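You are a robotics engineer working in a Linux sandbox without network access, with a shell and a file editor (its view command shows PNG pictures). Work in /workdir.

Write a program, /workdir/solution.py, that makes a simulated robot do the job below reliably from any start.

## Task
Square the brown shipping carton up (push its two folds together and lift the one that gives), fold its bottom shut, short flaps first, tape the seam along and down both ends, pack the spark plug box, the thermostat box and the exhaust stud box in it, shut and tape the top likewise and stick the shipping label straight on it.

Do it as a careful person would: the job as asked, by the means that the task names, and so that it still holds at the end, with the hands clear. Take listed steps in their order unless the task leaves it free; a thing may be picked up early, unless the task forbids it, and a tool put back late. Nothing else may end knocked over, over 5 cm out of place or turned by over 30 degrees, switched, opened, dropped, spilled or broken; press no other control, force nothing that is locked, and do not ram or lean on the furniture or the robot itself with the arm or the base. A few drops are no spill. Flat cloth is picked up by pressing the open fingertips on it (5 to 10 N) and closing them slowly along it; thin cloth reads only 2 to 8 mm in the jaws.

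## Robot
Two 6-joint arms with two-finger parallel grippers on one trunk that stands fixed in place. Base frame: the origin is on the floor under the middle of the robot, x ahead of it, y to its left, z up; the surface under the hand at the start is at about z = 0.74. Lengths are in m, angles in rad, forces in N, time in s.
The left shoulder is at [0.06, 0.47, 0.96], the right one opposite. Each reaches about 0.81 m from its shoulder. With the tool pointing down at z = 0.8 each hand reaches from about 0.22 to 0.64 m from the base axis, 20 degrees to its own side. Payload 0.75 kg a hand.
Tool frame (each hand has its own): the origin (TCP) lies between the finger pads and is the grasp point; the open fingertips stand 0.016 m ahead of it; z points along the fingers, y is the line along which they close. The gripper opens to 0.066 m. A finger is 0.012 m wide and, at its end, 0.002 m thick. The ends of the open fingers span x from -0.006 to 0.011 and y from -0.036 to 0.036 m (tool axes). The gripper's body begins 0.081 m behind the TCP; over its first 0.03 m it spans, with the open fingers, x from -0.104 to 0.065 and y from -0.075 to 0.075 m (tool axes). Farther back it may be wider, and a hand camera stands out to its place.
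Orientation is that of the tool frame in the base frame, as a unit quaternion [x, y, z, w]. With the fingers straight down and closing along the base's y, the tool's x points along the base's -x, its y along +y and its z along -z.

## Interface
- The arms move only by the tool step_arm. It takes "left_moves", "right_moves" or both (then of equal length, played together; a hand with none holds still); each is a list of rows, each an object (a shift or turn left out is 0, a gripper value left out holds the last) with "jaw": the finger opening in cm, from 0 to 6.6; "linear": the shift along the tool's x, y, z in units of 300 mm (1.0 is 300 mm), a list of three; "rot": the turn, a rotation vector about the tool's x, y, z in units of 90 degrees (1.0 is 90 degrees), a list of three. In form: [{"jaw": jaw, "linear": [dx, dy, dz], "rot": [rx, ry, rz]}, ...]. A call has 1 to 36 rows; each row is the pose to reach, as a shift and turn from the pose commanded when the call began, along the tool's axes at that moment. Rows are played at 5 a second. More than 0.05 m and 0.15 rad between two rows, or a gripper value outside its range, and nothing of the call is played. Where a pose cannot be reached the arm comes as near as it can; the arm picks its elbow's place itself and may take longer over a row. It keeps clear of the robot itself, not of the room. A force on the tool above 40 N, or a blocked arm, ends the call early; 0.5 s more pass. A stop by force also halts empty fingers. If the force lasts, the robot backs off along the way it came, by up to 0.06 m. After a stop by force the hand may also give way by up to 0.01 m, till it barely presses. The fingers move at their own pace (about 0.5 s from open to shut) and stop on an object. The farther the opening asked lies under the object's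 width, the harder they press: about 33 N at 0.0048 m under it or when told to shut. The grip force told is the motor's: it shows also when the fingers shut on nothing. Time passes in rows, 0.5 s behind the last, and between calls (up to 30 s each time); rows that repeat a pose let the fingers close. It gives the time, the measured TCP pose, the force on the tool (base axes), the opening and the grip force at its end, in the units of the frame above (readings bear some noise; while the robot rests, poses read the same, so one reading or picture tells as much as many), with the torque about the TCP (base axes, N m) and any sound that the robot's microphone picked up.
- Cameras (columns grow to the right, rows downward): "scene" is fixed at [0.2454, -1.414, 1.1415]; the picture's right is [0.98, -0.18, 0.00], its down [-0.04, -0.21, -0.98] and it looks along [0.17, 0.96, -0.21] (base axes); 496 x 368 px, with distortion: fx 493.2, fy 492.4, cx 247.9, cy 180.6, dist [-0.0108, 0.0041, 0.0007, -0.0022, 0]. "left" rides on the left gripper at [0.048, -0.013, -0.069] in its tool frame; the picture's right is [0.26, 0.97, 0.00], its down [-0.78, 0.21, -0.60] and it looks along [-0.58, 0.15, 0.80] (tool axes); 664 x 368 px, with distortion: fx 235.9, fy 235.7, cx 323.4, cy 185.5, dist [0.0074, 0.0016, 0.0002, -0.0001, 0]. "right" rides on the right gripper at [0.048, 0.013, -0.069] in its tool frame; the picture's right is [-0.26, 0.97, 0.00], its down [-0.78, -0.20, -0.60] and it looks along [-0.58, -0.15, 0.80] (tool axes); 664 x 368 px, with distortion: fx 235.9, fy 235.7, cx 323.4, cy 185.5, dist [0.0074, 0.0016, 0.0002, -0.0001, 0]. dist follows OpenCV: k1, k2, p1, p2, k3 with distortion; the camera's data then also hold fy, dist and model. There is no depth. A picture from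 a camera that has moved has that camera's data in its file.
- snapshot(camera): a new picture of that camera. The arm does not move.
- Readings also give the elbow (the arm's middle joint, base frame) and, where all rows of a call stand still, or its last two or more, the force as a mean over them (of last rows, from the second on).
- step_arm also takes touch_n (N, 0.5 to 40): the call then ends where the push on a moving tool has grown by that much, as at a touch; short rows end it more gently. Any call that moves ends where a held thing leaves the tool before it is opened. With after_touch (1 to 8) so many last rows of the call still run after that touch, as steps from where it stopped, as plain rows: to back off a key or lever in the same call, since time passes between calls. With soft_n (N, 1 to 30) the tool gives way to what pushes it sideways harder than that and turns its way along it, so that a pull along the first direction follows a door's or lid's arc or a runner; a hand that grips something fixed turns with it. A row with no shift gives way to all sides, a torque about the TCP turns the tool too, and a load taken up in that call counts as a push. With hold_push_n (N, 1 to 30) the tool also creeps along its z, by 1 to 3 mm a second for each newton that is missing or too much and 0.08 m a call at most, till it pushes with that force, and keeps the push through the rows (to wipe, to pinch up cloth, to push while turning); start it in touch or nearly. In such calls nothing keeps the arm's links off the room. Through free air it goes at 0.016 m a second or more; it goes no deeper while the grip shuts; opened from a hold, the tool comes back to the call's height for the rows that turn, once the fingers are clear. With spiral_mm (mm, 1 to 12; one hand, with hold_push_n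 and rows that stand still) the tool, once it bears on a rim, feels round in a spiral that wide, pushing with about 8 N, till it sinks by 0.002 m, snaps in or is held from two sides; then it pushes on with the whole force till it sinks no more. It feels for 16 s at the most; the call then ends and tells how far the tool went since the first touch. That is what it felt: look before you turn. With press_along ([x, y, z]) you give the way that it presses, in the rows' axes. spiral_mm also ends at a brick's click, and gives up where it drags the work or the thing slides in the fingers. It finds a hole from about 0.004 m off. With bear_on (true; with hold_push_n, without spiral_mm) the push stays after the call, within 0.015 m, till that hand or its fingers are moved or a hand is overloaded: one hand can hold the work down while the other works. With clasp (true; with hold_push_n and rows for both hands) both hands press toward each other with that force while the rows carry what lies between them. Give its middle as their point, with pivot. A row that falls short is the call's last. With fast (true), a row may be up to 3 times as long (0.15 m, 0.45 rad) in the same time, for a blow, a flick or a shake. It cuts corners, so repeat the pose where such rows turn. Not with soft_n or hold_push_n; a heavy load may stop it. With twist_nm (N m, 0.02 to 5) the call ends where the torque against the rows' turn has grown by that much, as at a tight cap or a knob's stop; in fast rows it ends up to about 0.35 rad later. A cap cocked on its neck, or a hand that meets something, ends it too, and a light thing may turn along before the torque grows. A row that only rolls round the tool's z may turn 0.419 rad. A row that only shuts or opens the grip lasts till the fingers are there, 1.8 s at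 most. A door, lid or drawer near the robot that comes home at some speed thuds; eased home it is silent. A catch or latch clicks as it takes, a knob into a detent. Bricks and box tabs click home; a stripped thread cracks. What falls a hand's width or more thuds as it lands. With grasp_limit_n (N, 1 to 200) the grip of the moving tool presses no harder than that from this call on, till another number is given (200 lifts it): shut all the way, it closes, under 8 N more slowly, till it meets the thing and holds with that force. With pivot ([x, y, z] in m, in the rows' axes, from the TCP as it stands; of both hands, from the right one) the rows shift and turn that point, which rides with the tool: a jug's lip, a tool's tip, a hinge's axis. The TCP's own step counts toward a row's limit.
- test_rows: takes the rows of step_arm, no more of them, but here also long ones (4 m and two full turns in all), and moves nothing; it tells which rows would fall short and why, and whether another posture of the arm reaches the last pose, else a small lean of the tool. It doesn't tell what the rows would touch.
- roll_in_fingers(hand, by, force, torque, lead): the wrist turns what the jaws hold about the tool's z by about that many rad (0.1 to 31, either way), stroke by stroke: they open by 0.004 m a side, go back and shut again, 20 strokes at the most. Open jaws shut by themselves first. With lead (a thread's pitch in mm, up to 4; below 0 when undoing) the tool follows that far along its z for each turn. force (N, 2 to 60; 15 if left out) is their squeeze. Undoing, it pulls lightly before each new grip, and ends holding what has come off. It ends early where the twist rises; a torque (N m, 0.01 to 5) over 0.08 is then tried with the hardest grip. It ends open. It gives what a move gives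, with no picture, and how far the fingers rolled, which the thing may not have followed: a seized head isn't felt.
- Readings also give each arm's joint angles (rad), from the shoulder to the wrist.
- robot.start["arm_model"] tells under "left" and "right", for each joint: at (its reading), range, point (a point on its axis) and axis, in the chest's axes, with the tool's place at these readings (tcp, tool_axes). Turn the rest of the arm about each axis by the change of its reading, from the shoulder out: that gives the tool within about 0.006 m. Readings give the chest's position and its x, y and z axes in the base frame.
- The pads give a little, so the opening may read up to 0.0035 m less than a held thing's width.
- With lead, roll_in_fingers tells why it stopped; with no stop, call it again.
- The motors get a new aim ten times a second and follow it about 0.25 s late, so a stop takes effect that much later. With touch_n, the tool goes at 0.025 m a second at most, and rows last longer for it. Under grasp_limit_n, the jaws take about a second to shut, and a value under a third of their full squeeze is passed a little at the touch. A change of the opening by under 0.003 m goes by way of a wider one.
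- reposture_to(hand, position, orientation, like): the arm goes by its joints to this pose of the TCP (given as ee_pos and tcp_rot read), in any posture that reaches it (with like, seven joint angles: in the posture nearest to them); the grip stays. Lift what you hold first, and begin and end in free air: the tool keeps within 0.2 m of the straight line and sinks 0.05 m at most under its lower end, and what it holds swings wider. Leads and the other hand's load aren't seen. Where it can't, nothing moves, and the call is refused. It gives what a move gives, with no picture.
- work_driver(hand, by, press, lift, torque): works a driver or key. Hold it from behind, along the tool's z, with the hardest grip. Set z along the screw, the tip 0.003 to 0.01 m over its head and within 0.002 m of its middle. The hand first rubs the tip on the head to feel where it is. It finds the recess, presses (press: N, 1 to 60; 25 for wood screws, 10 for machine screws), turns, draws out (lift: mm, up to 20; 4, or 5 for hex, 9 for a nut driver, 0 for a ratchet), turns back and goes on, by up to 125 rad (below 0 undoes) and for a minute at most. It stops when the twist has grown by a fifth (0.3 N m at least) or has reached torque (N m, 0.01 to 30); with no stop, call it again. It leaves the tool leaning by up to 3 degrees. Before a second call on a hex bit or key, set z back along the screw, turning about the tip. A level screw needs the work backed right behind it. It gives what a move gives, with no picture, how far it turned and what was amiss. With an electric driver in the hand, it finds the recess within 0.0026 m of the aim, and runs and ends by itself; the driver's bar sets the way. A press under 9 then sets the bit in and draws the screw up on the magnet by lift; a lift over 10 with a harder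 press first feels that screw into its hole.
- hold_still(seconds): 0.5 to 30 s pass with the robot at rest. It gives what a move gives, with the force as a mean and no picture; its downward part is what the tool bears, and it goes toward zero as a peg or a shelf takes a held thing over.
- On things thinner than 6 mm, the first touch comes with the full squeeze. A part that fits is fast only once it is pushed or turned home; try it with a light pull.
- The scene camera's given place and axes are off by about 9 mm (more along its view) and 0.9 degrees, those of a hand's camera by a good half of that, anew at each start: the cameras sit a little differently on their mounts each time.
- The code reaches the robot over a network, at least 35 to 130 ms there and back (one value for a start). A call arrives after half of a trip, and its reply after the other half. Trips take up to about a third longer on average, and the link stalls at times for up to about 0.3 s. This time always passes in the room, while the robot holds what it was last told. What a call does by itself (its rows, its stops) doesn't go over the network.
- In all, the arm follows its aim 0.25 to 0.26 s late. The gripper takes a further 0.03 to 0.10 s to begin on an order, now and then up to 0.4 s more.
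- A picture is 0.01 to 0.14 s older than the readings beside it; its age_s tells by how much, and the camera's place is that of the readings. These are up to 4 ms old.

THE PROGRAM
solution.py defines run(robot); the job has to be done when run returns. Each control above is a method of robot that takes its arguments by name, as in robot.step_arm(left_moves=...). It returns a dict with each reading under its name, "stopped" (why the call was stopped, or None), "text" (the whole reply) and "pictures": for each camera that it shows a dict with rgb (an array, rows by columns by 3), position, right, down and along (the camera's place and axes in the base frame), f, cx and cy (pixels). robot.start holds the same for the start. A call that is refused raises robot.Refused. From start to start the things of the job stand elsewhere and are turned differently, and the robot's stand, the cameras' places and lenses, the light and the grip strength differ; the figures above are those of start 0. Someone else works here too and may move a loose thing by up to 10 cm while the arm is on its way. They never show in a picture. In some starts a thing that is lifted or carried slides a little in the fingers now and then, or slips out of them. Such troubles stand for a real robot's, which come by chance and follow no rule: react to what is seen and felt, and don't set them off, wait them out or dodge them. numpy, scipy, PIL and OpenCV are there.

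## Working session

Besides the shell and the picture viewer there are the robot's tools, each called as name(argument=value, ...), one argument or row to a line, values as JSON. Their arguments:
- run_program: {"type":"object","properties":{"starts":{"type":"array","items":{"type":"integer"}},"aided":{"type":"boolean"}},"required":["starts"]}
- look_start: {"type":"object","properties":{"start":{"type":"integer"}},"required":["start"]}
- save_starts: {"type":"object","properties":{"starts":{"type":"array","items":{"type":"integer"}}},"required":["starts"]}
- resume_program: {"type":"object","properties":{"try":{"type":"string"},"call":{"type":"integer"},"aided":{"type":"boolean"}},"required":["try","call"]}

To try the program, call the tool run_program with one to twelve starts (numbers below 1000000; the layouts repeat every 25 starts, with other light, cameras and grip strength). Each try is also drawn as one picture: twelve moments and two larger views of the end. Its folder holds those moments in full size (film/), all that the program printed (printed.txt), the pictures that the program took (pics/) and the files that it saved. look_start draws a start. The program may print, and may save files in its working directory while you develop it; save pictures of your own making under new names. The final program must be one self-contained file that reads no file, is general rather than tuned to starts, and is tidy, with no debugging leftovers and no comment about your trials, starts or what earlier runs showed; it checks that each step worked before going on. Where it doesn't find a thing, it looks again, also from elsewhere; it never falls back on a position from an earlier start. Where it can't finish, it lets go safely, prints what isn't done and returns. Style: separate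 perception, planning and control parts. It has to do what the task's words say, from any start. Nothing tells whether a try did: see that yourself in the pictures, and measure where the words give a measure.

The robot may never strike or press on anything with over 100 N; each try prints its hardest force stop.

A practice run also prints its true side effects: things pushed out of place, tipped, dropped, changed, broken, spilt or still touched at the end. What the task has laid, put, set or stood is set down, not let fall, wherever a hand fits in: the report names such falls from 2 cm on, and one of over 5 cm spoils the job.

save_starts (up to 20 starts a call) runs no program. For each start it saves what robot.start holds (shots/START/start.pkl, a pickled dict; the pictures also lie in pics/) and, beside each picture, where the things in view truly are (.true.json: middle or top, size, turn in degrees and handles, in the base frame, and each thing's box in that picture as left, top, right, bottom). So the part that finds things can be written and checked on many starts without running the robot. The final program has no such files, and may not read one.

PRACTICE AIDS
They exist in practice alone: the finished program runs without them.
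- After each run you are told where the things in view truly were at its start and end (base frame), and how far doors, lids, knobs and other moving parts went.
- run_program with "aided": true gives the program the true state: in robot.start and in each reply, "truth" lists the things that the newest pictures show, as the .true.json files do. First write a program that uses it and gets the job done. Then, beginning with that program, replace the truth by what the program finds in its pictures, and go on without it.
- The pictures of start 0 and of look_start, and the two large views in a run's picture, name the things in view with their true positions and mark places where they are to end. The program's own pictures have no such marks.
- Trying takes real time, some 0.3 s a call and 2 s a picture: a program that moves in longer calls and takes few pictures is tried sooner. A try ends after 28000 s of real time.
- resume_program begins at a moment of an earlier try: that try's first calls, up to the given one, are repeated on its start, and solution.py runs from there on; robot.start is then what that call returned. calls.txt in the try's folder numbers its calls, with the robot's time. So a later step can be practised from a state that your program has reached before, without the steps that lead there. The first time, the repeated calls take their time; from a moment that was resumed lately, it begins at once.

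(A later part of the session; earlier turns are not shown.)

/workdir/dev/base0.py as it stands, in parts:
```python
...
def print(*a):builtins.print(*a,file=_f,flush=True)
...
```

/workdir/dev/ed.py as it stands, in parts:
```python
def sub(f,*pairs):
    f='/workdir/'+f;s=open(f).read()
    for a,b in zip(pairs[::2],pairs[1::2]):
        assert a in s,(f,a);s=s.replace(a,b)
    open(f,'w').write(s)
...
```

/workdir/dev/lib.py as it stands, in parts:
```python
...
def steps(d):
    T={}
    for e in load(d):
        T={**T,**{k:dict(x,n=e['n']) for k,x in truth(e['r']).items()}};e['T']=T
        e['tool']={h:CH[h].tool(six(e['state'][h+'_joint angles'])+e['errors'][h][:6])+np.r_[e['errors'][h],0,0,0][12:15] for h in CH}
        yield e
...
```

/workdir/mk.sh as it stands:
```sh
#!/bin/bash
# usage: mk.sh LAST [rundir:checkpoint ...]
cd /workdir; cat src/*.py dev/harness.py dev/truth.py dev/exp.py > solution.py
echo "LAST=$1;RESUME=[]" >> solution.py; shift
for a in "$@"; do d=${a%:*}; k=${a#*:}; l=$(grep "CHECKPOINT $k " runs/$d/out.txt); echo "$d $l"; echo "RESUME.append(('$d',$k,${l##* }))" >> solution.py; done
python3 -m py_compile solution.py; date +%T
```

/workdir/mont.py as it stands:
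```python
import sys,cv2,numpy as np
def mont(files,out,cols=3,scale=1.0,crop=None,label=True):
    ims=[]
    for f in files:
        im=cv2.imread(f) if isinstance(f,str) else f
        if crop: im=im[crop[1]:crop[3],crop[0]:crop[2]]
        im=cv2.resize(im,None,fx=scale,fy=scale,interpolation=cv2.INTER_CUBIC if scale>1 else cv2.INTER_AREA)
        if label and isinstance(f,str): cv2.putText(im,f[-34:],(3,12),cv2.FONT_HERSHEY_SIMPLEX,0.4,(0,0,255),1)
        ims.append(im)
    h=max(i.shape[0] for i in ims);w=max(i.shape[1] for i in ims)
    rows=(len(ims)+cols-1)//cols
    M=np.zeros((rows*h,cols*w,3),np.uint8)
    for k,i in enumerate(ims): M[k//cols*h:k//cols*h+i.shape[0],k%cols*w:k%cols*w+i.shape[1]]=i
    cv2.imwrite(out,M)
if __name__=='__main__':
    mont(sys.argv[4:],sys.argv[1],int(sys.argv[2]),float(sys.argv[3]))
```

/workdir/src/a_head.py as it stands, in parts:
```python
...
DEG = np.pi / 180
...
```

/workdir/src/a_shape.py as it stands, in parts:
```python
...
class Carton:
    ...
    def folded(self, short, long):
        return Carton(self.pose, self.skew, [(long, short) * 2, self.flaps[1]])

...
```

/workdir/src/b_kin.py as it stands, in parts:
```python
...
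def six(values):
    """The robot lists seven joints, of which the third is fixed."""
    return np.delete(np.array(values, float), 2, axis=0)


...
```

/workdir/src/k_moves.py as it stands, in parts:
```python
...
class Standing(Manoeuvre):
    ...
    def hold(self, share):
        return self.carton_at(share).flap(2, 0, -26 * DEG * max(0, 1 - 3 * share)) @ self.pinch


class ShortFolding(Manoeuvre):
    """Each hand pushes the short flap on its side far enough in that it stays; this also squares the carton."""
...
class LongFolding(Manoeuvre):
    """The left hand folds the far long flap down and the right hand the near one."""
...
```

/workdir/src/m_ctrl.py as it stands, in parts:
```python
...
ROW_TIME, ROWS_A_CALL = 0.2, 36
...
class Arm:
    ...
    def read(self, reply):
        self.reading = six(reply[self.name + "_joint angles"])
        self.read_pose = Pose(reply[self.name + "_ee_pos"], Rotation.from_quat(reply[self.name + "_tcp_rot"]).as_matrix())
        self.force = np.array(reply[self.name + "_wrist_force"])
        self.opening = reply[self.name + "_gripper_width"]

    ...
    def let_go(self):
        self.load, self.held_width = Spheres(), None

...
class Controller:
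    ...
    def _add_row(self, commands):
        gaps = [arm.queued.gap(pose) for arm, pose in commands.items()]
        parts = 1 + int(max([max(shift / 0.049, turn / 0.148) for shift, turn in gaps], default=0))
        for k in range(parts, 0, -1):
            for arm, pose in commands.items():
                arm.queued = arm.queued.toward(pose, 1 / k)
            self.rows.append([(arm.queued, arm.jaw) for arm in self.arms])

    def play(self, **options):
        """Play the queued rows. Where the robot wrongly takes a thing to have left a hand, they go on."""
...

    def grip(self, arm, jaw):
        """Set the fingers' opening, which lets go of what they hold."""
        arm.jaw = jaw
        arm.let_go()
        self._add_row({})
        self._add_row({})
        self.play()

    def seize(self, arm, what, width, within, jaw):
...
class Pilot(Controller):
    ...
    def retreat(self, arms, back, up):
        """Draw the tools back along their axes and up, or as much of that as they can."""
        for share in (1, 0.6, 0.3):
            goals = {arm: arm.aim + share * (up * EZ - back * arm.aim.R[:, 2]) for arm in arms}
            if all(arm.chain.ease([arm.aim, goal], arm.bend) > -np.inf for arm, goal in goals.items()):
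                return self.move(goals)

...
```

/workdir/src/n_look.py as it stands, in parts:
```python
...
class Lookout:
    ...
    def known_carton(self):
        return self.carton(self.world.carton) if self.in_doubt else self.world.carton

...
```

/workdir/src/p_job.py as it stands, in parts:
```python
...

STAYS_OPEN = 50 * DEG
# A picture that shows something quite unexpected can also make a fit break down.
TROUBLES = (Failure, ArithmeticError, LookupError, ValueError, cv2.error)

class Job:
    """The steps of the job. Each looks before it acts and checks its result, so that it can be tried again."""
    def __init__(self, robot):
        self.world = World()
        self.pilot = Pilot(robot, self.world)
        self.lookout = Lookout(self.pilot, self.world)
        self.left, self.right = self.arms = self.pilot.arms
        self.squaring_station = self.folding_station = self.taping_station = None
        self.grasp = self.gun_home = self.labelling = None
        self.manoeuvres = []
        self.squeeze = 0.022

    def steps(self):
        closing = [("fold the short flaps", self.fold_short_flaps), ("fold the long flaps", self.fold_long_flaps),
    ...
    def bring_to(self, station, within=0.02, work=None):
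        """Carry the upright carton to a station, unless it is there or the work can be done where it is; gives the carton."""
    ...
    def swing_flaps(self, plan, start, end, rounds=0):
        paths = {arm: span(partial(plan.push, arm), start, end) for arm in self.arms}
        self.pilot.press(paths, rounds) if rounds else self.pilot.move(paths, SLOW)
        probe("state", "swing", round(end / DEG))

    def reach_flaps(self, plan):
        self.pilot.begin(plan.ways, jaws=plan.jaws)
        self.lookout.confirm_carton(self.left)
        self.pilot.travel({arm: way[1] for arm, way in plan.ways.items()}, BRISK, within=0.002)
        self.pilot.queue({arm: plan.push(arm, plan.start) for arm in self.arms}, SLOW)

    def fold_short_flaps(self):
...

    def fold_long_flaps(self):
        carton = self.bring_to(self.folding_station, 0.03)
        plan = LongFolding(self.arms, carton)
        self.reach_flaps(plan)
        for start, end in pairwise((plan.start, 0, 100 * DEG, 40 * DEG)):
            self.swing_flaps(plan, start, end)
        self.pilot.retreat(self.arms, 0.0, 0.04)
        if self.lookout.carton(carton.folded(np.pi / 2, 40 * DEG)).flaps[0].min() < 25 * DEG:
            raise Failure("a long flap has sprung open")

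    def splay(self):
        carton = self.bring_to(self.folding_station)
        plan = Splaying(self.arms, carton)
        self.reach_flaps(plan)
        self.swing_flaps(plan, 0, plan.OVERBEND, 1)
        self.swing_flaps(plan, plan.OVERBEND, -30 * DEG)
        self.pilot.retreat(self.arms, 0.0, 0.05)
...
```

```bash
cd /workdir && ls runs | tail -20; cat runs/050_start19/out.txt | tail -75 | cut -c1-220
```

```text
046_start14
046_start15
046_start16
046_start17
046_start18
046_start19
046_start20
046_start21
046_start22
046_start23
047_start13
047_start15
047_start19
047_start2
048_start19
049_start0
049_start13
049_start15
049_start19
050_start19
[233 423s] roll -122,-10,59 K -2,0,-1 true -125,-6,-22 read -125,1,-23 lean 59,-2 F 14,-8,-5 fl 90,90
[234 425s] roll -106,-16,64 K -2,0,-1 true -126,-6,-38 read -117,3,-31 lean 58,-2 F -4,-1,0 fl 90,90
[235 426s] roll -106,-28,64 K -2,0,-1 true -126,-5,-49 read -117,5,-39 lean 58,-2 F -7,-1,1 fl 90,90
[236 428s] roll -106,-40,64 K -2,0,-1 true -126,-5,-61 read -117,6,-51 lean 58,-2 F -9,0,1 fl 90,90
[237 429s] roll -106,-47,64 K -2,0,-1 true -125,-5,-67 read -117,6,-58 lean 59,-2 F -8,-1,2 fl 90,90
[238 432s] roll -106,-46,58 K -2,0,-1 true -125,-3,-56 read -115,7,-48 lean 52,-2 F -24,10,-8 fl 90,90
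[239 434s] roll -106,-50,50 K -2,0,-1 true -126,-4,-57 read -115,5,-51 lean 44,-2 F -21,10,-6 fl 90,90
[240 437s] !! heard snap
[240 437s] roll -106,-53,42 K -2,0,-1 true -130,-5,-58 read -117,5,-51 lean 36,-2 F -17,6,-5 fl 90,90
[241 440s] roll -160,-50,42 K -2,0,-1 true -171,-5,-65 read -160,6,-59 lean 38,-4 F 18,-9,-5 fl 90,90
[247 467s] gun down [0.003 -0.002 0.004] (359,-170,866 -58) t0 sk90 fl 90,90,90,90 l lag 0,-1,-1 F 6,-1,0 r lag -3,2,-3 F -7,2,8
[251 474s] gun err -4,-5,-0.9
[254 478s] carton (358,-170,866 -59) t0 sk90 fl 90,90,90,90 err 2,-2,-0.4 sk 0 fl 0,0,0,0 mm 0.016
[257 482s] TAPE 1.0 [0.064 0.062]
[257 482s] DONE tape the seam of the bottom cpu 5 03:40:19
[258 483s] CHECKPOINT 5 483.0
[264 492s] clasped -0.0071 (360,-174,866 -58) t0 sk90 fl 90,90,90,90 l lag 2,-2,2 F -12,24,9 r lag -7,10,-10 F 23,-8,-5
[265 496s] borne (377,-60,933 -90) t2 sk90 fl 90,90,90,90 l lag -5,-8,6 F -13,16,2 r lag -5,10,-2 F 15,-10,-7
[267 507s] borne (380,-4,828 -66) t5 sk90 fl 1,0,0,0 l lag 0,-3,3 F 1,8,4 r lag -10,14,3 F -12,-17,3
[268 510s] borne (382,-4,796 -66) t2 sk90 fl 1,0,0,0 l lag 0,-1,-1 F -10,14,12 r lag -10,14,3 F -8,-16,6
[272 520s] carton (380,-1,793 -67) t0 sk90 fl 1,0,0,0 err 1,-1,-0.1 sk 0 fl -1,0,1,1 mm 0.020
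[272 520s] DONE turn the carton over cpu 1 03:41:15
[273 522s] CHECKPOINT 6 521.7
[281 535s] swing -100 (382,-3,793 -68) t0 sk90 fl -103,0,-100,0 l lag 2,8,-11 F 1,-5,9 r lag -7,0,-5 F 6,3,9
[282 537s] swing -30 (381,-1,793 -67) t0 sk90 fl -53,0,-51,0 l lag -1,0,-2 F 14,-12,-4 r lag 0,0,1 F -10,-10,0
[286 541s] carton (381,-1,793 -67) t0 sk90 fl -53,0,-51,0 err 0,-1,-0.2 sk 0 fl 0,0,-2,2 mm 0.021
[286 541s] DONE spread the top flaps cpu 2 03:41:42
[287 544s] CHECKPOINT 7 543.7
[289 547s] spark (537,392,760 86) tilt 0 err -2,1,-0.7
[292 551s] spark (537,392,760 86) tilt 0 err -5,2,-0.9
[307 572s] spark (349,-13,767 25) tilt 0 err None in -1,-34,-26
[307 572s] DONE pack the spark plug box cpu 1 03:42:26
[308 573s] CHECKPOINT 8 573.4
[310 576s] exhau (370,393,755 -90) tilt 0 err 1,1,0.3
[313 579s] exhau (370,393,755 -90) tilt 0 err 0,1,-0.2
[329 603s] exhau (423,-27,762 -68) tilt 0 err None in 40,29,-31
[329 603s] DONE pack the exhaust stud box cpu 1 03:43:06
[330 604s] CHECKPOINT 9 604.4
[332 607s] therm (252,379,760 90) tilt 0 err 0,0,-0.4
[335 614s] therm (252,379,760 90) tilt 0 err -3,-1,0.2
[349 639s] therm (401,32,766 -67) tilt 5 err None in -22,31,-27
[349 639s] DONE pack the thermostat box cpu 1 03:43:44
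[350 640s] CHECKPOINT 10 640.0
[358 654s] swing 90 (382,-1,792 -67) t0 sk90 fl -53,84,-51,86 l lag -2,1,-3 F -8,12,4 r lag 4,-8,-8 F 14,16,0
[361 658s] swing 158 (382,-1,793 -67) t0 sk90 fl -53,152,-51,151 l lag 2,7,-6 F -8,6,5 r lag 9,-7,-3 F -18,-10,3
[362 661s] swing 70 (382,-1,792 -67) t0 sk90 fl -53,83,-51,82 l lag 1,0,0 F 9,-13,-3 r lag 3,-1,4 F 16,14,-4
[366 666s] carton (382,-1,792 -67) t0 sk90 fl -53,83,-51,82 err 1,-1,-0.2 sk 0 fl 0,7,-3,8 mm 0.022
[366 666s] DONE fold the short flaps of the top cpu 1 03:44:16
[367 668s] CHECKPOINT 11 668.2
[374 679s] swing 0 (382,0,792 -67) t0 sk90 fl -6,83,-3,82 l lag -4,-4,2 F 19,-9,-4 r lag 5,0,5 F -7,-14,-1
[375 681s] !! stopped in row 8 (right hand) the force on the tool passed its limit at 40 N (the readings are from after the stop); the commanded pose is n
[375 681s] TROUBLE Blocked('stopped in row 8 (right hand): the force on the tool passed its limit at 40 N (th play:2099<move:2103<swing_flaps:2636<fold_long_flaps:2662
[380 687s] carton (393,12,792 -68) t0 sk90 fl 6,83,6,82 err 2,-1,-0.1 sk 0 fl -2,7,-1,8 mm 0.030
[387 700s] swing 0 (393,13,792 -68) t0 sk90 fl 6,83,6,82 l lag 2,0,0 F 18,-9,-3 r lag 2,-1,1 F -6,-15,-1
[388 702s] !! stopped in row 8 (right hand) the force on the tool passed its limit at 40 N (the readings are from after the stop); the commanded pose is n
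[388 702s] TROUBLE Blocked('stopped in row 8 (right hand): the force on the tool passed its limit at 40 N (th play:2099<move:2103<swing_flaps:2636<fold_long_flaps:2662
[393 709s] carton (405,28,792 -69) t0 sk90 fl 6,83,6,82 err 1,-2,-0.0 sk 0 fl -2,7,1,8 mm 0.018
[399 721s] clasped -0.0037 (407,27,792 -69) t0 sk90 fl 6,83,6,82 l lag 0,-4,-1 F -13,16,11 r lag -3,6,2 F -13,-15,8
[400 723s] borne (377,2,792 -67) t0 sk90 fl 6,83,6,82 l lag 0,-4,3 F 6,3,-9 r lag -5,5,4 F 20,5,-12
[404 729s] carton (377,2,792 -67) t0 sk90 fl 6,83,6,82 err 1,-1,0.1 sk 0 fl -2,7,1,8 mm 0.025
[411 738s] swing 0 (377,2,792 -67) t0 sk90 fl 6,83,6,82 l lag 2,2,2 F 17,-11,-4 r lag 1,-1,0 F -4,-14,0
[412 741s] !! stopped in row 8 (right hand) the force on the tool passed its limit at 40 N (the readings are from after the stop); the commanded pose is n
[412 741s] TROUBLE Blocked('stopped in row 8 (right hand): the force on the tool passed its limit at 40 N (th play:2099<move:2103<swing_flaps:2636<fold_long_flaps:2662
[417 747s] carton (388,16,792 -68) t0 sk90 fl 6,83,6,82 err 2,-2,0.0 sk 0 fl -2,7,1,8 mm 0.029
[424 760s] swing 0 (388,16,792 -68) t0 sk90 fl 6,83,6,82 l lag 3,3,4 F 17,-10,-3 r lag 0,-1,1 F -5,-14,0
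[425 762s] !! stopped in row 8 (right hand) the force on the tool passed its limit at 40 N (the readings are from after the stop); the commanded pose is n
[425 762s] TROUBLE Blocked('stopped in row 8 (right hand): the force on the tool passed its limit at 40 N (th play:2099<move:2103<swing_flaps:2636<fold_long_flaps:2662
[430 768s] carton (397,30,792 -68) t0 sk90 fl 6,83,6,82 err 2,-1,0.1 sk 0 fl -2,7,2,8 mm 0.022
[438 782s] clasped -0.0034 (399,29,792 -68) t0 sk90 fl 6,83,6,82 l lag -1,-3,-1 F -12,17,12 r lag -4,6,1 F -13,-14,8
[439 784s] borne (376,1,792 -67) t0 sk90 fl 6,83,6,82 l lag -2,-5,2 F 6,2,-11 r lag -4,6,4 F 20,4,-12
[443 790s] carton (375,1,792 -67) t0 sk90 fl 6,83,6,82 err 1,-1,-0.2 sk 0 fl -2,7,2,8 mm 0.025
[450 800s] swing 0 (376,1,792 -67) t0 sk90 fl 6,83,6,82 l lag 1,2,-1 F 15,-10,-4 r lag 1,2,2 F -5,-13,0
[451 802s] !! stopped in row 8 (right hand) the force on the tool passed its limit at 40 N (the readings are from after the stop); the commanded pose is n
[451 802s] TROUBLE Blocked('stopped in row 8 (right hand): the force on the tool passed its limit at 40 N (th play:2099<move:2103<swing_flaps:2636<fold_long_flaps:2662
[453 805s] Traceback play:2099<move:2103<swing_flaps:2636<fold_long_flaps:2662<insist:2416 Blocked('stopped in row 8 (right hand): the force on the tool passed its limit at 40 N (the readings are from after the stop); th
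```

```bash
cd /workdir && for d in runs/04[4-9]* runs/050*; do [ -f $d/out.txt ] && grep -H -A1 "swing 158" $d/out.txt | grep -v "^--" | sed -e 's/runs.//; s/.out.txt//' | cut -c1-100; done; sed -n 1,200p src/l_layout.py | grep -n "PACKING" ; grep -n "PACKING" -A8 src/j_grasp.py | head -60
```

```text
046_start13:[149 263s] swing 158 (371,-2,866 -73) t0 sk88 fl -2,152,-2,150 l lag 1,8,-6 F 12,-20,-2 
046_start13-[150 267s] swing 70 (374,-4,866 -73) t0 sk87 fl -2,90,-2,89 l lag -1,0,0 F 11,-14,0 r la
046_start16:[148 282s] swing 158 (342,28,866 -66) t0 sk90 fl -8,149,-4,149 l lag -4,11,-6 F 13,-27,-
046_start16-[149 286s] swing 70 (343,22,866 -68) t0 sk87 fl -2,86,-4,86 l lag -2,0,0 F 9,-14,0 r lag
046_start17:[174 308s] swing 158 (361,3,867 -76) t1 sk88 fl -2,151,-3,151 l lag 0,12,-5 F 3,-15,-7 r
046_start17-[175 312s] swing 70 (365,1,866 -76) t0 sk87 fl -2,90,-3,90 l lag -2,1,1 F 12,-14,0 r lag
046_start18:[154 270s] swing 158 (365,19,867 -75) t0 sk87 fl -2,151,-2,150 l lag -2,8,-11 F 3,-8,10 
046_start18-[155 274s] swing 70 (366,20,866 -75) t0 sk87 fl -1,92,-2,91 l lag -3,-1,-2 F 11,-13,0 r 
046_start20:[191 340s] swing 158 (361,2,866 -79) t0 sk88 fl -1,151,-2,150 l lag 0,12,-12 F 11,-24,6 
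046_start20-[192 343s] swing 70 (362,3,866 -79) t0 sk88 fl -1,83,-2,86 l lag -2,1,4 F 8,-10,-1 r lag
046_start21:[165 315s] swing 158 (364,11,868 -83) t1 sk88 fl -2,151,-3,151 l lag -1,10,-7 F 9,-18,-1
046_start21-[166 319s] swing 70 (365,13,866 -82) t0 sk88 fl -2,86,-3,86 l lag -3,-1,4 F 12,-14,-1 r 
046_start22:[170 319s] swing 158 (379,-1,867 -70) t1 sk88 fl -2,151,-2,150 l lag -3,7,-11 F 14,-22,3
046_start22-[171 322s] swing 70 (380,-2,866 -69) t0 sk88 fl -2,85,-2,86 l lag -3,0,0 F 9,-13,-2 r la
046_start23:[117 220s] swing 158 (361,1,867 -78) t0 sk88 fl -2,151,-2,151 l lag 3,8,-8 F 11,-21,1 r 
046_start23-[118 223s] swing 70 (363,2,866 -78) t0 sk87 fl -1,91,-2,85 l lag 0,2,-2 F 12,-13,-1 r la
047_start13:[137 235s] swing 158 (360,20,868 -79) t1 sk89 fl -2,150,-2,152 l lag -1,7,-5 F 6,-15,-4 
047_start13-[138 238s] swing 70 (362,21,866 -79) t0 sk89 fl -1,84,-1,85 l lag -2,0,-1 F 10,-12,-1 r 
047_start19:[171 293s] swing 158 (380,0,867 -71) t0 sk90 fl -2,151,-1,150 l lag -6,8,-13 F 14,-20,1 
047_start19-[172 296s] swing 70 (382,1,866 -70) t0 sk87 fl -1,88,-1,85 l lag -5,-1,-4 F 10,-11,-1 r 
047_start19:[380 657s] swing 158 (379,-2,793 -66) t0 sk91 fl -53,151,-51,150 l lag -10,3,-10 F 5,-10
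047_start19-[381 661s] swing 70 (379,-2,792 -66) t0 sk91 fl -53,83,-51,82 l lag -6,-1,-6 F 10,-13,-3
047_start2:[136 228s] swing 158 (364,20,867 -79) t0 sk89 fl -2,150,-2,151 l lag 0,9,-8 F 12,-17,0 r 
047_start2-[137 231s] swing 70 (365,21,866 -78) t0 sk88 fl -1,83,-1,85 l lag -1,0,-1 F 11,-13,-1 r l
047_start2:[350 593s] swing 158 (366,11,793 -76) t0 sk92 fl -53,152,-51,148 l lag -3,7,-7 F -8,5,-1 
047_start2-[351 596s] swing 70 (367,11,792 -75) t0 sk92 fl -53,82,-51,83 l lag -2,0,0 F 10,-13,-4 r 
049_start0:[142 255s] swing 158 (358,20,867 -78) t0 sk88 fl -2,151,-2,151 l lag -1,10,-12 F 12,-17,5
049_start0-[143 258s] swing 70 (358,20,866 -78) t0 sk87 fl -2,89,-2,85 l lag 0,2,0 F 12,-13,1 r lag 
049_start13:[147 264s] swing 158 (361,-41,868 -99) t0 sk88 fl -2,151,-2,151 l lag 11,12,-2 F -5,-5,-
049_start13-[148 267s] swing 70 (363,-41,866 -100) t0 sk87 fl -1,88,-1,92 l lag 2,2,3 F 16,-17,1 r l
049_start15:[147 278s] swing 158 (353,-72,868 -93) t1 sk88 fl -2,152,-2,151 l lag 10,9,-1 F -12,8,-4
049_start15-[148 281s] swing 70 (356,-73,866 -94) t0 sk87 fl -1,89,-1,85 l lag 0,1,4 F 12,-17,0 r la
049_start19:[156 283s] swing 158 (376,1,867 -71) t1 sk88 fl -1,150,-2,150 l lag -2,9,-14 F 11,-19,3 
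049_start19-[157 286s] swing 70 (378,1,866 -70) t0 sk87 fl -1,86,-2,85 l lag -1,2,-5 F 10,-12,0 r la
050_start19:[361 658s] swing 158 (382,-1,793 -67) t0 sk90 fl -53,152,-51,151 l lag 2,7,-6 F -8,6,5 r
050_start19-[362 661s] swing 70 (382,-1,792 -67) t0 sk90 fl -53,83,-51,82 l lag 1,0,0 F 9,-13,-3 r l
9:PACKING = {"spark plug box": (0, -0.038, 90 * DEG), "exhaust stud box": (0.041, 0.031, 0),
10-           "thermostat box": (-0.025, 0.032, 0)}
11-
12-
13-def room(arm, poses, obstacles, jaw=JAW_OPEN, least_ease=-5 * DEG):
14-    """The arm's smallest gap to the obstacles at these tool poses; -1 if it cannot take them with ease."""
15-    ease, bend = arm.chain.best_bend(poses, arm.bend)
16-    if ease < least_ease:
17-        return -1.0
--
55:    along, across, turn = PACKING[name]
56-    options, panels = [], carton.panels()
57-    for grasp in grasps(arms, box, obstacles, plain=True):
58-        for half_turn in (0, np.pi):
59-            foot = carton.pose @ Pose((along, across, -SHORT_CREASE), rot_z(turn + half_turn))
60-            for lean in np.arange(-20, 21, 5) * DEG:
61-                low_edge = Pose(EX * np.sign(lean) * box.size[0] / 2)
62-                pose = foot @ low_edge @ Pose(R=rot_y(lean)) @ Pose(EZ * box.size[2] / 2 - low_edge.p) @ grasp.hold
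63-                gap = room(grasp.arm, [pose + 0.1 * EZ, pose + 0.05 * EZ, pose], panels, box.size[0] + 0.008)
```

```bash
cd /workdir && export OMP_NUM_THREADS=1 && cat > /tmp/a.py <<'E'
exec(open('/workdir/dev/lib.py').read())
for d,a,b in (('050_start19',356,363),('049_start13',142,149),('046_start18',149,156),('047_start2',131,138)):
    print(d)
    for e in steps(d):
        if a<=e['n']<=b:
            T=e['T'];print(e['n'],e['state']['time_s'],len(e['args'].get('left_moves',[])),{k:(v['now'],v['n']) for k,v in T.items() if 'flap' in k and ('left' in k or 'right' in k)}, e['r'].get('heard'))
    print([v for k,v in T.items() if 'flap' in k][0])
E
python3 /tmp/a.py
```

```text
050_start19
356 652.1 23 {'left bottom flap': (89.7, 356), 'right bottom flap': (89.7, 356), 'left top flap': (75.9, 356), 'right top flap': (76.4, 356)} None
357 653.1 2 {'left bottom flap': (89.7, 357), 'right bottom flap': (89.7, 357), 'left top flap': (86.0, 357), 'right top flap': (82.7, 357)} None
358 653.9 1 {'left bottom flap': (89.7, 358), 'right bottom flap': (89.7, 358), 'left top flap': (86.4, 358), 'right top flap': (84.5, 358)} None
359 656.5 10 {'left bottom flap': (89.7, 359), 'right bottom flap': (89.7, 359), 'left top flap': (144.0, 359), 'right top flap': (145.6, 359)} None
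360 657.4 1 {'left bottom flap': (89.7, 360), 'right bottom flap': (89.7, 360), 'left top flap': (151.2, 360), 'right top flap': (150.1, 360)} None
361 658.2 1 {'left bottom flap': (89.7, 361), 'right bottom flap': (89.7, 361), 'left top flap': (151.3, 361), 'right top flap': (151.6, 361)} None
362 661.4 13 {'left bottom flap': (89.7, 362), 'right bottom flap': (89.7, 362), 'left top flap': (82.4, 362), 'right top flap': (82.8, 362)} None
363 663.0 5 {'left bottom flap': (89.7, 363), 'right bottom flap': (89.7, 363), 'left top flap': (82.4, 363), 'right top flap': (82.8, 363)} None
{'name': 'brown shipping carton left bottom flap', 'centre': [0.353, 0.067, 0.745], 'handles': [[0.343, 0.03, 0.745]], 'moves': 'turns', 'axis': [-0.92, -0.39, 0.0], 'pivot': [0.338, 0.102, 0.746], 'now': 89.7, 'shut_open': [90.0, 0.0], 'n': 363}
049_start13
142 258.0 20 {'right bottom flap': (74.3, 142), 'left bottom flap': (73.4, 142), 'left top flap': (0.0, 142), 'right top flap': (0.2, 142)} None
143 259.2 3 {'right bottom flap': (86.3, 143), 'left bottom flap': (86.6, 143), 'left top flap': (0.0, 143), 'right top flap': (0.2, 143)} None
144 260.0 1 {'right bottom flap': (82.4, 144), 'left bottom flap': (87.5, 144), 'left top flap': (0.0, 144), 'right top flap': (0.2, 144)} None
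145 262.6 10 {'right bottom flap': (150.6, 145), 'left bottom flap': (150.6, 145), 'left top flap': (0.0, 145), 'right top flap': (0.2, 145)} None
146 263.4 1 {'right bottom flap': (150.7, 146), 'left bottom flap': (150.9, 146), 'left top flap': (0.0, 146), 'right top flap': (0.2, 146)} None
147 264.2 1 {'right bottom flap': (151.3, 147), 'left bottom flap': (151.4, 147), 'left top flap': (0.0, 147), 'right top flap': (0.2, 147)} None
148 267.4 13 {'right bottom flap': (87.6, 148), 'left bottom flap': (91.5, 148), 'left top flap': (0.0, 148), 'right top flap': (0.2, 148)} None
149 269.0 5 {'right bottom flap': (87.6, 149), 'left bottom flap': (91.5, 149), 'left top flap': (0.0, 149), 'right top flap': (0.2, 149)} None
{'name': 'brown shipping carton right bottom flap', 'centre': [0.352, -0.113, 0.915], 'handles': [[0.335, -0.079, 0.916]], 'moves': 'turns', 'axis': [-0.98, 0.21, 0.0], 'pivot': [0.344, -0.151, 0.913], 'now': 87.6, 'shut_open': [90.0, 0.0], 'n': 149}
046_start18
149 262.6 21 {'right bottom flap': (75.9, 149), 'right top flap': (0.2, 149), 'left bottom flap': (73.0, 149), 'left top flap': (-0.7, 149)} None
150 264.1 2 {'right bottom flap': (83.6, 150), 'right top flap': (0.2, 150), 'left bottom flap': (82.8, 150), 'left top flap': (-0.7, 150)} None
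151 265.1 1 {'right bottom flap': (86.0, 151), 'right top flap': (0.2, 151), 'left bottom flap': (85.6, 151), 'left top flap': (-0.7, 151)} None
152 267.9 10 {'right bottom flap': (150.8, 152), 'right top flap': (0.2, 152), 'left bottom flap': (150.4, 152), 'left top flap': (-0.7, 152)} None
153 269.1 2 {'right bottom flap': (151.2, 153), 'right top flap': (0.2, 153), 'left bottom flap': (150.6, 153), 'left top flap': (-0.7, 153)} None
154 270.1 1 {'right bottom flap': (151.3, 154), 'right top flap': (0.2, 154), 'left bottom flap': (150.4, 154), 'left top flap': (-0.7, 154)} None
155 273.5 13 {'right bottom flap': (92.5, 155), 'right top flap': (0.2, 155), 'left bottom flap': (90.6, 155), 'left top flap': (-0.7, 155)} None
156 275.3 5 {'right bottom flap': (92.5, 156), 'right top flap': (0.2, 156), 'left bottom flap': (90.6, 156), 'left top flap': (-0.7, 156)} None
{'name': 'brown shipping carton right bottom flap', 'centre': [0.387, -0.051, 0.912], 'handles': [[0.357, -0.027, 0.91]], 'moves': 'turns', 'axis': [-0.98, -0.22, 0.0], 'pivot': [0.395, -0.089, 0.913], 'now': 92.5, 'shut_open': [90.0, 0.0], 'n': 156}
047_start2
131 222.0 20 {'right bottom flap': (77.2, 131), 'left bottom flap': (78.0, 131), 'left top flap': (0.0, 131), 'right top flap': (0.0, 131)} None
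132 222.9 2 {'right bottom flap': (86.4, 132), 'left bottom flap': (83.2, 132), 'left top flap': (0.0, 132), 'right top flap': (0.0, 132)} None
133 223.7 1 {'right bottom flap': (86.5, 133), 'left bottom flap': (81.7, 133), 'left top flap': (0.0, 133), 'right top flap': (0.0, 133)} None
134 226.3 10 {'right bottom flap': (146.6, 134), 'left bottom flap': (150.4, 134), 'left top flap': (0.0, 134), 'right top flap': (0.0, 134)} None
135 227.3 2 {'right bottom flap': (150.4, 135), 'left bottom flap': (150.7, 135), 'left top flap': (0.0, 135), 'right top flap': (0.0, 135)} None
136 228.1 1 {'right bottom flap': (150.4, 136), 'left bottom flap': (150.7, 136), 'left top flap': (0.0, 136), 'right top flap': (0.0, 136)} None
137 231.2 13 {'right bottom flap': (83.2, 137), 'left bottom flap': (84.8, 137), 'left top flap': (0.0, 137), 'right top flap': (0.0, 137)} None
138 232.8 5 {'right bottom flap': (83.2, 138), 'left bottom flap': (84.8, 138), 'left top flap': (0.0, 138), 'right top flap': (0.0, 138)} None
{'name': 'brown shipping carton back top flap', 'centre': [0.439, 0.033, 0.778], 'handles': [[0.439, 0.033, 0.749]], 'moves': 'turns', 'axis': [-0.19, 0.98, -0.01], 'pivot': [0.439, 0.033, 0.817], 'now': 0.0, 'shut_open': [90.0, 0.0], 'n': 136}
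```

```bash
cd /workdir && cp dev/exp.py dev/exp_station.py && cat > dev/exp.py <<'E'

def fsf(self):
    carton = self.bring_to(self.folding_station, 0.03, ShortFolding)
    plan = ShortFolding(self.arms, carton)
    self.reach_flaps(plan)
    self.swing_flaps(plan, 0, np.pi / 2, 2)
    for t in (1,0,1,2,6):
        self.swing_flaps(plan, np.pi / 2, plan.OVERBEND, 2)
        if t: SPY.hold_still(seconds=t)
        self.swing_flaps(plan, plan.OVERBEND, 70 * DEG)
        self.swing_flaps(plan, 70*DEG, 90 * DEG)
Job.fold_short_flaps=fsf
E
./mk.sh 12 050_start19:10
```

```text
050_start19 [350 640s] CHECKPOINT 10 640.0
03:48:57
```

resume_program(
  try="050_start19",
  call=350,
  aided=true,
)

```text
start 19: the program ran to its end; ended at 734 s after 50 calls; force stops 0; side effects: none; picture: runs/051_start19/film.png
truly, at the start (base frame, m): brown shipping carton middle [0.379, -0.134, 0.742], turned -104.0 degrees; spark plug box middle [0.556, -0.027, 0.76], turned 11.0 degrees; brown shipping carton inside top [0.335, -0.123, 0.818], turned -104.0 degrees; thermostat box middle [0.326, 0.219, 0.76], turned -18.0 degrees; exhaust stud box middle [0.3, 0.05, 0.755], turned -148.0 degrees; shipping label middle [0.546, 0.151, 0.815], turned -79.0 degrees; brown shipping carton left bottom flap middle [0.305, -0.079, 0.748], turned to 0.0 degrees (shut 90.0, open 0.0); brown shipping carton front bottom flap middle [0.292, -0.112, 0.742], turned to 0.0 degrees (shut 90.0, open 0.0); brown shipping carton left wall middle [0.387, -0.1, 0.748], turned to 2.0 degrees (shut 90.0, open 0.0); brown shipping carton back bottom flap middle [0.256, -0.258, 0.751], turned to 0.0 degrees (shut 90.0, open 0.0); brown shipping carton back wall middle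 [0.342, -0.279, 0.751], turned to 178.0 degrees (shut 90.0, open 0.0); brown shipping carton right bottom flap middle [0.251, -0.293, 0.744], turned to -0.0 degrees (shut 90.0, open 0.0); brown shipping carton left top flap middle [0.47, -0.121, 0.748], turned to 0.0 degrees (shut 90.0, open 0.0); brown shipping carton front top flap middle [0.465, -0.156, 0.742], turned to 0.0 degrees (shut 90.0, open 0.0); brown shipping carton right wall middle [0.333, -0.314, 0.744], turned to 2.0 degrees (shut 90.0, open 0.0); brown shipping carton back top flap middle [0.428, -0.301, 0.751], turned to 0.0 degrees (shut 90.0, open 0.0)
truly, at the end (base frame, m): brown shipping carton middle [0.455, 0.028, 0.792], turned -67.0 degrees; exhaust stud box middle [0.428, -0.028, 0.762], turned -67.0 degrees; shipping label middle [0.546, 0.151, 0.815], turned -79.0 degrees; brown shipping carton back top flap middle [0.335, -0.025, 0.874], turned to 35.3 degrees (shut 90.0, open 0.0); brown shipping carton left top flap middle [0.355, 0.064, 0.838], turned to 91.7 degrees (shut 90.0, open 0.0); brown shipping carton left wall middle [0.34, 0.099, 0.792], turned to 89.8 degrees (shut 90.0, open 0.0); brown shipping carton right top flap middle [0.414, -0.071, 0.839], turned to 89.8 degrees (shut 90.0, open 0.0); brown shipping carton back wall middle [0.314, -0.034, 0.792], turned to 90.2 degrees (shut 90.0, open 0.0); brown shipping carton front top flap middle [0.435, 0.019, 0.874], turned to 35.9 degrees (shut 90.0, open 0.0); brown shipping carton right wall middle [0.429, -0.106, 0.792], turned to 89.8 degrees (shut 90.0, open 0.0); brown shipping carton back bottom flap middle [0.349, -0.019, 0.742], turned to 90.0 degrees (shut 90.0, open 0.0); brown shipping carton right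 bottom flap middle [0.414, -0.071, 0.745], turned to 89.7 degrees (shut 90.0, open 0.0); label feeder middle [0.579, 0.157, 0.777], turned -79.0 degrees
truly, parts that move: brown shipping carton left bottom flap turns from 90 (shut) to 0 (open) degrees: 0 at the start, 0 to 90.3 on the way, 89.7 at the end; brown shipping carton front bottom flap turns from 90 (shut) to 0 (open) degrees: 0 at the start, 0 to 90.3 on the way, 90 at the end; brown shipping carton left wall turns from 90 (shut) to 0 (open) degrees: 2 at the start, 2 to 89.9 on the way, 89.8 at the end; brown shipping carton back bottom flap turns from 90 (shut) to 0 (open) degrees: 0 at the start, 0 to 90.4 on the way, 90 at the end; brown shipping carton back wall turns from 90 (shut) to 0 (open) degrees: 178 at the start, 90.1 to 178 on the way, 90.2 at the end; brown shipping carton right bottom flap turns from 90 (shut) to 0 (open) degrees: -0 at the start, -0 to 90.3 on the way, 89.7 at the end; brown shipping carton left top flap turns from 90 (shut) to 0 (open) degrees: 0 at the start, 0 to 152 on the way, 91.7 at the end; brown shipping carton front top flap turns from 90 (shut) to 0 (open) degrees: 0 at the start, -99.8 to 85.8 on the way, 35.9 at the end
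ok 12
```

```bash
cd /workdir; cat runs/051*/out.txt | cut -c1-200
```

```text
[357 653s] swing 90 (381,-1,792 -67) t0 sk90 fl -53,86,-51,84 l lag -2,1,-5 F 1,0,8 r lag 6,-7,-4 F -3,1,8
[360 658s] swing 158 (381,-1,793 -67) t0 sk90 fl -53,151,-51,152 l lag 2,7,-6 F -6,2,9 r lag 11,-7,-1 F -17,-11,4
[362 662s] swing 70 (382,-1,792 -67) t0 sk90 fl -53,87,-51,87 l lag 1,-1,1 F 8,-13,-3 r lag 3,-1,4 F 12,11,-6
[363 664s] swing 90 (382,-1,792 -67) t0 sk90 fl -53,87,-51,86 l lag -1,-1,2 F -8,12,0 r lag 1,1,2 F -6,-7,3
[366 668s] swing 158 (382,-1,793 -67) t0 sk90 fl -53,149,-51,152 l lag -1,3,-5 F 3,-7,7 r lag 10,-7,1 F -16,-10,1
[367 672s] swing 70 (382,-1,793 -67) t0 sk90 fl -53,88,-51,89 l lag 0,-1,0 F 10,-13,-4 r lag 2,-1,4 F 15,13,-5
[368 673s] swing 90 (382,-1,793 -67) t0 sk90 fl -53,88,-51,89 l lag -1,-1,2 F -8,11,1 r lag 2,1,2 F -10,-9,3
[371 678s] swing 158 (382,0,793 -67) t0 sk90 fl -53,149,-51,151 l lag -1,4,-6 F 13,-19,-2 r lag 11,-8,1 F -17,-9,1
[373 683s] swing 70 (382,0,793 -67) t0 sk90 fl -53,89,-51,91 l lag 1,-1,1 F 9,-13,-4 r lag 3,-1,4 F 15,14,-5
[374 684s] swing 90 (382,0,793 -67) t0 sk90 fl -53,89,-51,91 l lag -1,-1,1 F -8,11,0 r lag 1,1,2 F -14,-13,0
[377 689s] swing 158 (382,0,793 -67) t0 sk90 fl -53,149,-51,152 l lag -1,2,-4 F 4,-6,-2 r lag 11,-8,2 F -17,-9,1
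[379 695s] swing 70 (382,0,793 -66) t0 sk90 fl -53,90,-51,92 l lag 1,-1,0 F 10,-13,-2 r lag 5,0,4 F 2,4,-6
[380 696s] swing 90 (382,0,793 -66) t0 sk90 fl -53,90,-51,92 l lag 0,-2,2 F -9,12,0 r lag 1,2,3 F -12,-11,1
[383 701s] swing 158 (382,0,793 -66) t0 sk90 fl -53,147,-51,152 l lag 0,3,-4 F -6,6,9 r lag 10,-8,0 F -18,-10,3
[385 710s] swing 70 (383,0,793 -66) t0 sk90 fl -53,90,-51,92 l lag 1,-1,0 F 10,-12,-4 r lag 3,-1,4 F 15,14,-4
[386 712s] swing 90 (383,0,793 -66) t0 sk90 fl -53,90,-51,92 l lag -1,-1,2 F -8,11,0 r lag 1,1,1 F -14,-13,0
[386 712s] DONE fold the short flaps of the top cpu 1 03:58:19
[386 712s] CHECKPOINT 11 712.0
[393 723s] swing 0 (385,-3,793 -66) t0 sk90 fl -53,90,-1,92 l lag -5,-3,0 F 14,-7,-5 r lag 5,-2,-1 F -6,-12,2
[394 726s] swing 100 (385,-3,793 -67) t0 sk90 fl -53,90,86,92 l lag -6,-2,-8 F 4,1,8 r lag 3,-4,-8 F -3,2,10
[395 728s] swing 40 (385,-3,793 -67) t0 sk90 fl -53,90,40,92 l lag 0,1,-2 F -12,9,2 r lag 0,0,3 F 8,15,-5
[399 732s] carton (385,-3,792 -67) t0 sk90 fl 35,90,36,92 err 1,-1,0.2 sk 0 fl 5,0,2,-2 mm 0.033
[399 732s] DONE fold the long flaps of the top cpu 1 03:58:53
[400 734s] CHECKPOINT 12 734.3
```

```bash
cd /workdir && export OMP_NUM_THREADS=1 && cat src/b_kin.py && cat > /tmp/a.py <<'E'
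exec(open('/workdir/dev/lib.py').read())
for e in steps('050_start19'):
    if 374<=e['n']<=379:
        q=six(e['state']['right_joint angles']);print(e['n'],e['kind'],len(e['args'].get('left_moves',[])),e['tool']['left'].p,e['tool']['right'].p,q/DEG)
E
python3 /tmp/a.py
```

```text
# =============================================================================
# Kinematics
# =============================================================================

UPPER_ARM, FOREARM, HAND = vec(0.0596, 0, 0.3), 0.3, 0.2
JOINT_MARGIN = 0.13
FINGERTIP = vec(0.003, 0, 0.016)
JAW_OPEN = 0.066
CAMERA_MOUNT = {"left": Pose((0.048, -0.013, -0.0695), rot((-0.5439, -0.418, 1.264))),
                "right": Pose((0.048, 0.013, -0.0703), rot((-0.448, -0.5821, 1.7595)))}


def six(values):
    """The robot lists seven joints, of which the third is fixed."""
    return np.delete(np.array(values, float), 2, axis=0)


class Chain:
    """One arm's geometry, with the errors of its six joint readings, of its camera's mount and of its foot."""

    def __init__(self, name, start):
        model = start["arm_model"][name]
        self.name = name
        self.side = 1.0 if name == "left" else -1.0
        self.mirror = np.diag([1.0, -self.side, 1.0])
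        self.shoulder = np.round(np.add(model["point"][1], start["chest position"]), 3)
        self.low, self.high = (six(model["range"]) + [JOINT_MARGIN, -JOINT_MARGIN]).T
        self.errors = np.zeros(15)
        self.white = None

    def links(self, q):
        """Elbow, wrist and tool pose at these joint angles."""
        R = rot_z(q[0]) @ rot_y(q[1])
        elbow = R @ UPPER_ARM
        R = R @ rot_y(q[2] - np.pi / 2)
        wrist = elbow + R[:, 0] * FOREARM
        R = R @ rot_x(q[3]) @ rot_y(q[4]) @ rot_x(q[5]) @ rot_y(np.pi / 2)
        m, s = self.mirror, self.shoulder + self.errors[12:]
        return m @ elbow + s, m @ wrist + s, Pose(m @ (wrist + R[:, 2] * HAND) + s, m @ R @ m)

    def tool(self, q):
        return self.links(q)[2]

    def solve(self, pose, bend=1):
        """Joint angles for a tool pose with the wrist bent this way (1 or -1), or None."""
        R = self.mirror @ pose.R @ self.mirror
        w = self.mirror @ (pose.p - self.shoulder - self.errors[12:]) - R[:, 2] * HAND
        out, upper = np.hypot(w[0], w[1]), np.linalg.norm(UPPER_ARM)
        span = np.hypot(out, w[2])
        if not 0.1 < span < upper + FOREARM - 0.004:
            return None
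        rise = np.arctan2(w[2], out) + np.arccos((upper**2 + span**2 - FOREARM**2) / (2 * upper * span))
        dip = np.arctan2(upper * np.sin(rise) - w[2], out - upper * np.cos(rise))
        lean = np.arctan2(UPPER_ARM[2], UPPER_ARM[0]) - rise
        W = (rot_z(heading(w)) @ rot_y(dip)).T @ R @ rot_y(-np.pi / 2)
        q = vec(heading(w), lean, dip + np.pi / 2 - lean, np.arctan2(bend * W[1, 0], -bend * W[2, 0]),
                bend * np.arccos(np.clip(W[0, 0], -1, 1)), np.arctan2(bend * W[0, 1], bend * W[0, 2]))
        return q if (q > self.low).all() and (q < self.high).all() else None

    def stretched_by(self, pose):
        """Whether the elbow is so straight at this tool pose that its friction reads like a collision."""
        return np.linalg.norm(pose(-HAND * EZ) - self.shoulder) > 0.575

    def ease(self, poses, bend):
        """How far the arm stays from a stretched elbow, a straight wrist and its limits on a way through poses."""
        way = [self.solve(pose, bend) for pose in poses]
        if len(poses) > 1 and all(q is not None for q in way):
            way += [self.solve(a.toward(b, 0.5), bend) for a, b in zip(poses, poses[1:])]
            way[::2], way[1::2] = way[:len(poses)], way[len(poses):]
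        if any(q is None for q in way) or np.abs(np.diff(way, axis=0)).max(initial=0) > 1.3:
            return -np.inf
        way = np.array(way)
        spare = np.minimum(way - self.low, self.high - way)
        spare[:, 3::2] *= np.minimum(1, np.abs(way[:, 4:5]))  # the straighter the wrist, the faster its two rolls turn
        return min(way[:, 2].min() - 55 * DEG, np.abs(way[:, 4]).min() - 8 * DEG, spare.min())

    def best_bend(self, poses, present=1):
        """The ease of a way through poses, and the wrist's bend that gives it."""
        kept, other = self.ease(poses, present), self.ease(poses, -present)
        return (kept, present) if kept > min(other, 8 * DEG) - 3 * DEG else (other, -present)

    def mount(self, errors=None):
        e = self.errors if errors is None else errors
        nominal = CAMERA_MOUNT[self.name]
        return Pose(nominal.p + e[6:9], rot(e[9:12]) @ nominal.R)

    def camera(self, reading, errors=None):
        e = self.errors if errors is None else errors
        return self.tool(reading + e[:6]) @ self.mount(e) + (e - self.errors)[12:]

374 step_arm 13 [0.4664 0.0472 0.9095] [ 0.2956 -0.0375  0.912 ] [ 70.1873  19.1941  98.0904 -29.2781  45.4928  63.1972]
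375 step_arm 11 [0.4481 0.0462 0.9115] [ 0.3342 -0.0117  0.9089] [ 66.5777  25.382   88.923  -26.8144  45.321   58.6136]
376 step_arm 5 [0.4365 0.0718 0.9767] [ 0.3342 -0.0117  0.9089] [ 66.5777  25.382   88.923  -26.8144  45.321   58.499 ]
377 step_arm 5 [0.4369 0.0722 0.9778] [ 0.3142 -0.0218  0.9773] [ 68.1247  17.7044  87.0896 -23.0902  54.2018  54.6029]
378 step_arm 13 [0.2672 0.1284 0.9874] [ 0.2637 -0.1327  0.9834] [ 59.9887  -7.9068 118.7169  -1.4897  39.8779   4.1253]
379 snapshot 0 [0.2672 0.1284 0.9874] [ 0.2637 -0.1327  0.9834] [ 59.9887  -7.9068 118.7169  -1.4897  39.8779   4.1253]
```

```bash
cd /workdir && export OMP_NUM_THREADS=1 && cat dev/ed.py && cat > /tmp/e.py <<'E'
exec(open('/workdir/dev/ed.py').read())
sub('m_ctrl','''    def grip(self, arm, jaw):
        """Set the fingers' opening, which lets go of what they hold."""
        arm.jaw = jaw
        arm.let_go()
        self._add_row({})
        self._add_row({})
        self.play()
''','''    def pause(self, seconds):
        for _ in range(round(seconds / ROW_TIME)):
            self._add_row({})
        self.play()

    def grip(self, arm, jaw):
        """Set the fingers' opening, which lets go of what they hold."""
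        arm.jaw = jaw
        arm.let_go()
        self.pause(0.4)
''')
sub('p_job','''STAYS_OPEN = 50 * DEG
''','''STAYS_OPEN = 50 * DEG
CREASING_TIME = 3.0
''','''        self.squeeze = 0.022
''','''        self.squeeze = 0.022
        self.jammed = False
''','''        self.swing_flaps(plan, plan.OVERBEND, 70 * DEG)
''','''        self.pilot.pause(CREASING_TIME)
        self.swing_flaps(plan, plan.OVERBEND, 70 * DEG)
''','''    def fold_long_flaps(self):
        carton = self.bring_to(self.folding_station, 0.03)
        plan = LongFolding(self.arms, carton)
        self.reach_flaps(plan)
        for start, end in pairwise((plan.start, 0, 100 * DEG, 40 * DEG)):
            self.swing_flaps(plan, start, end)
        self.pilot.retreat(self.arms, 0.0, 0.04)
        if self.lookout.carton(carton.folded(np.pi / 2, 40 * DEG)).flaps[0].min() < 25 * DEG:
''','''    def fold_long_flaps(self):
        """They jam on a short flap that has sprung up a little; the next try then folds the short ones again."""
        if self.jammed and self.lookout.known_carton().flaps[0, ::2].max() < 20 * DEG:
            self.fold_short_flaps()
        carton = self.bring_to(self.folding_station, 0.03)
        plan = LongFolding(self.arms, carton)
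        self.reach_flaps(plan)
        self.swing_flaps(plan, plan.start, 0)
        self.jammed = True
        self.swing_flaps(plan, 0, 100 * DEG)
        self.jammed = False
        self.pilot.pause(CREASING_TIME)
        self.swing_flaps(plan, 100 * DEG, 40 * DEG)
        self.pilot.retreat(self.arms, 0.0, 0.04)
        if self.lookout.carton(carton.folded(np.pi / 2, 48 * DEG)).flaps[0].min() < 30 * DEG:
''')
E
python3 /tmp/e.py; cp dev/exp_station.py dev/exp.py; ./mk.sh 14 050_start19:10
```

```text
def sub(f,*pairs):
    f='/workdir/'+f;s=open(f).read()
    for a,b in zip(pairs[::2],pairs[1::2]):
        assert a in s,(f,a);s=s.replace(a,b)
    open(f,'w').write(s)
def cut(f,a,b,new):
    f='/workdir/'+f;s=open(f).read();i=s.index(a);j=s.index(b,i+1) if b else len(s);open(f,'w').write(s[:i]+new+s[j:])
050_start19 [350 640s] CHECKPOINT 10 640.0
03:59:53Traceback (most recent call last):
  File "/tmp/e.py", line 2, in <module>
    sub('m_ctrl','''    def grip(self, arm, jaw):
    ~~~^^^^^^^^^^^^^^^^^^^^^^^^^^^^^^^^^^^^^^^^^^
            """Set the fingers' opening, which lets go of what they hold."""
            ^^^^^^^^^^^^^^^^^^^^^^^^^^^^^^^^^^^^^^^^^^^^^^^^^^^^^^^^^^^^^^^^
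    ...<14 lines>...
            self.pause(0.4)
            ^^^^^^^^^^^^^^^
    ''')
    ^^^^
  File "<string>", line 2, in sub
FileNotFoundError: [Errno 2] No such file or directory: '/workdir/m_ctrl'
```

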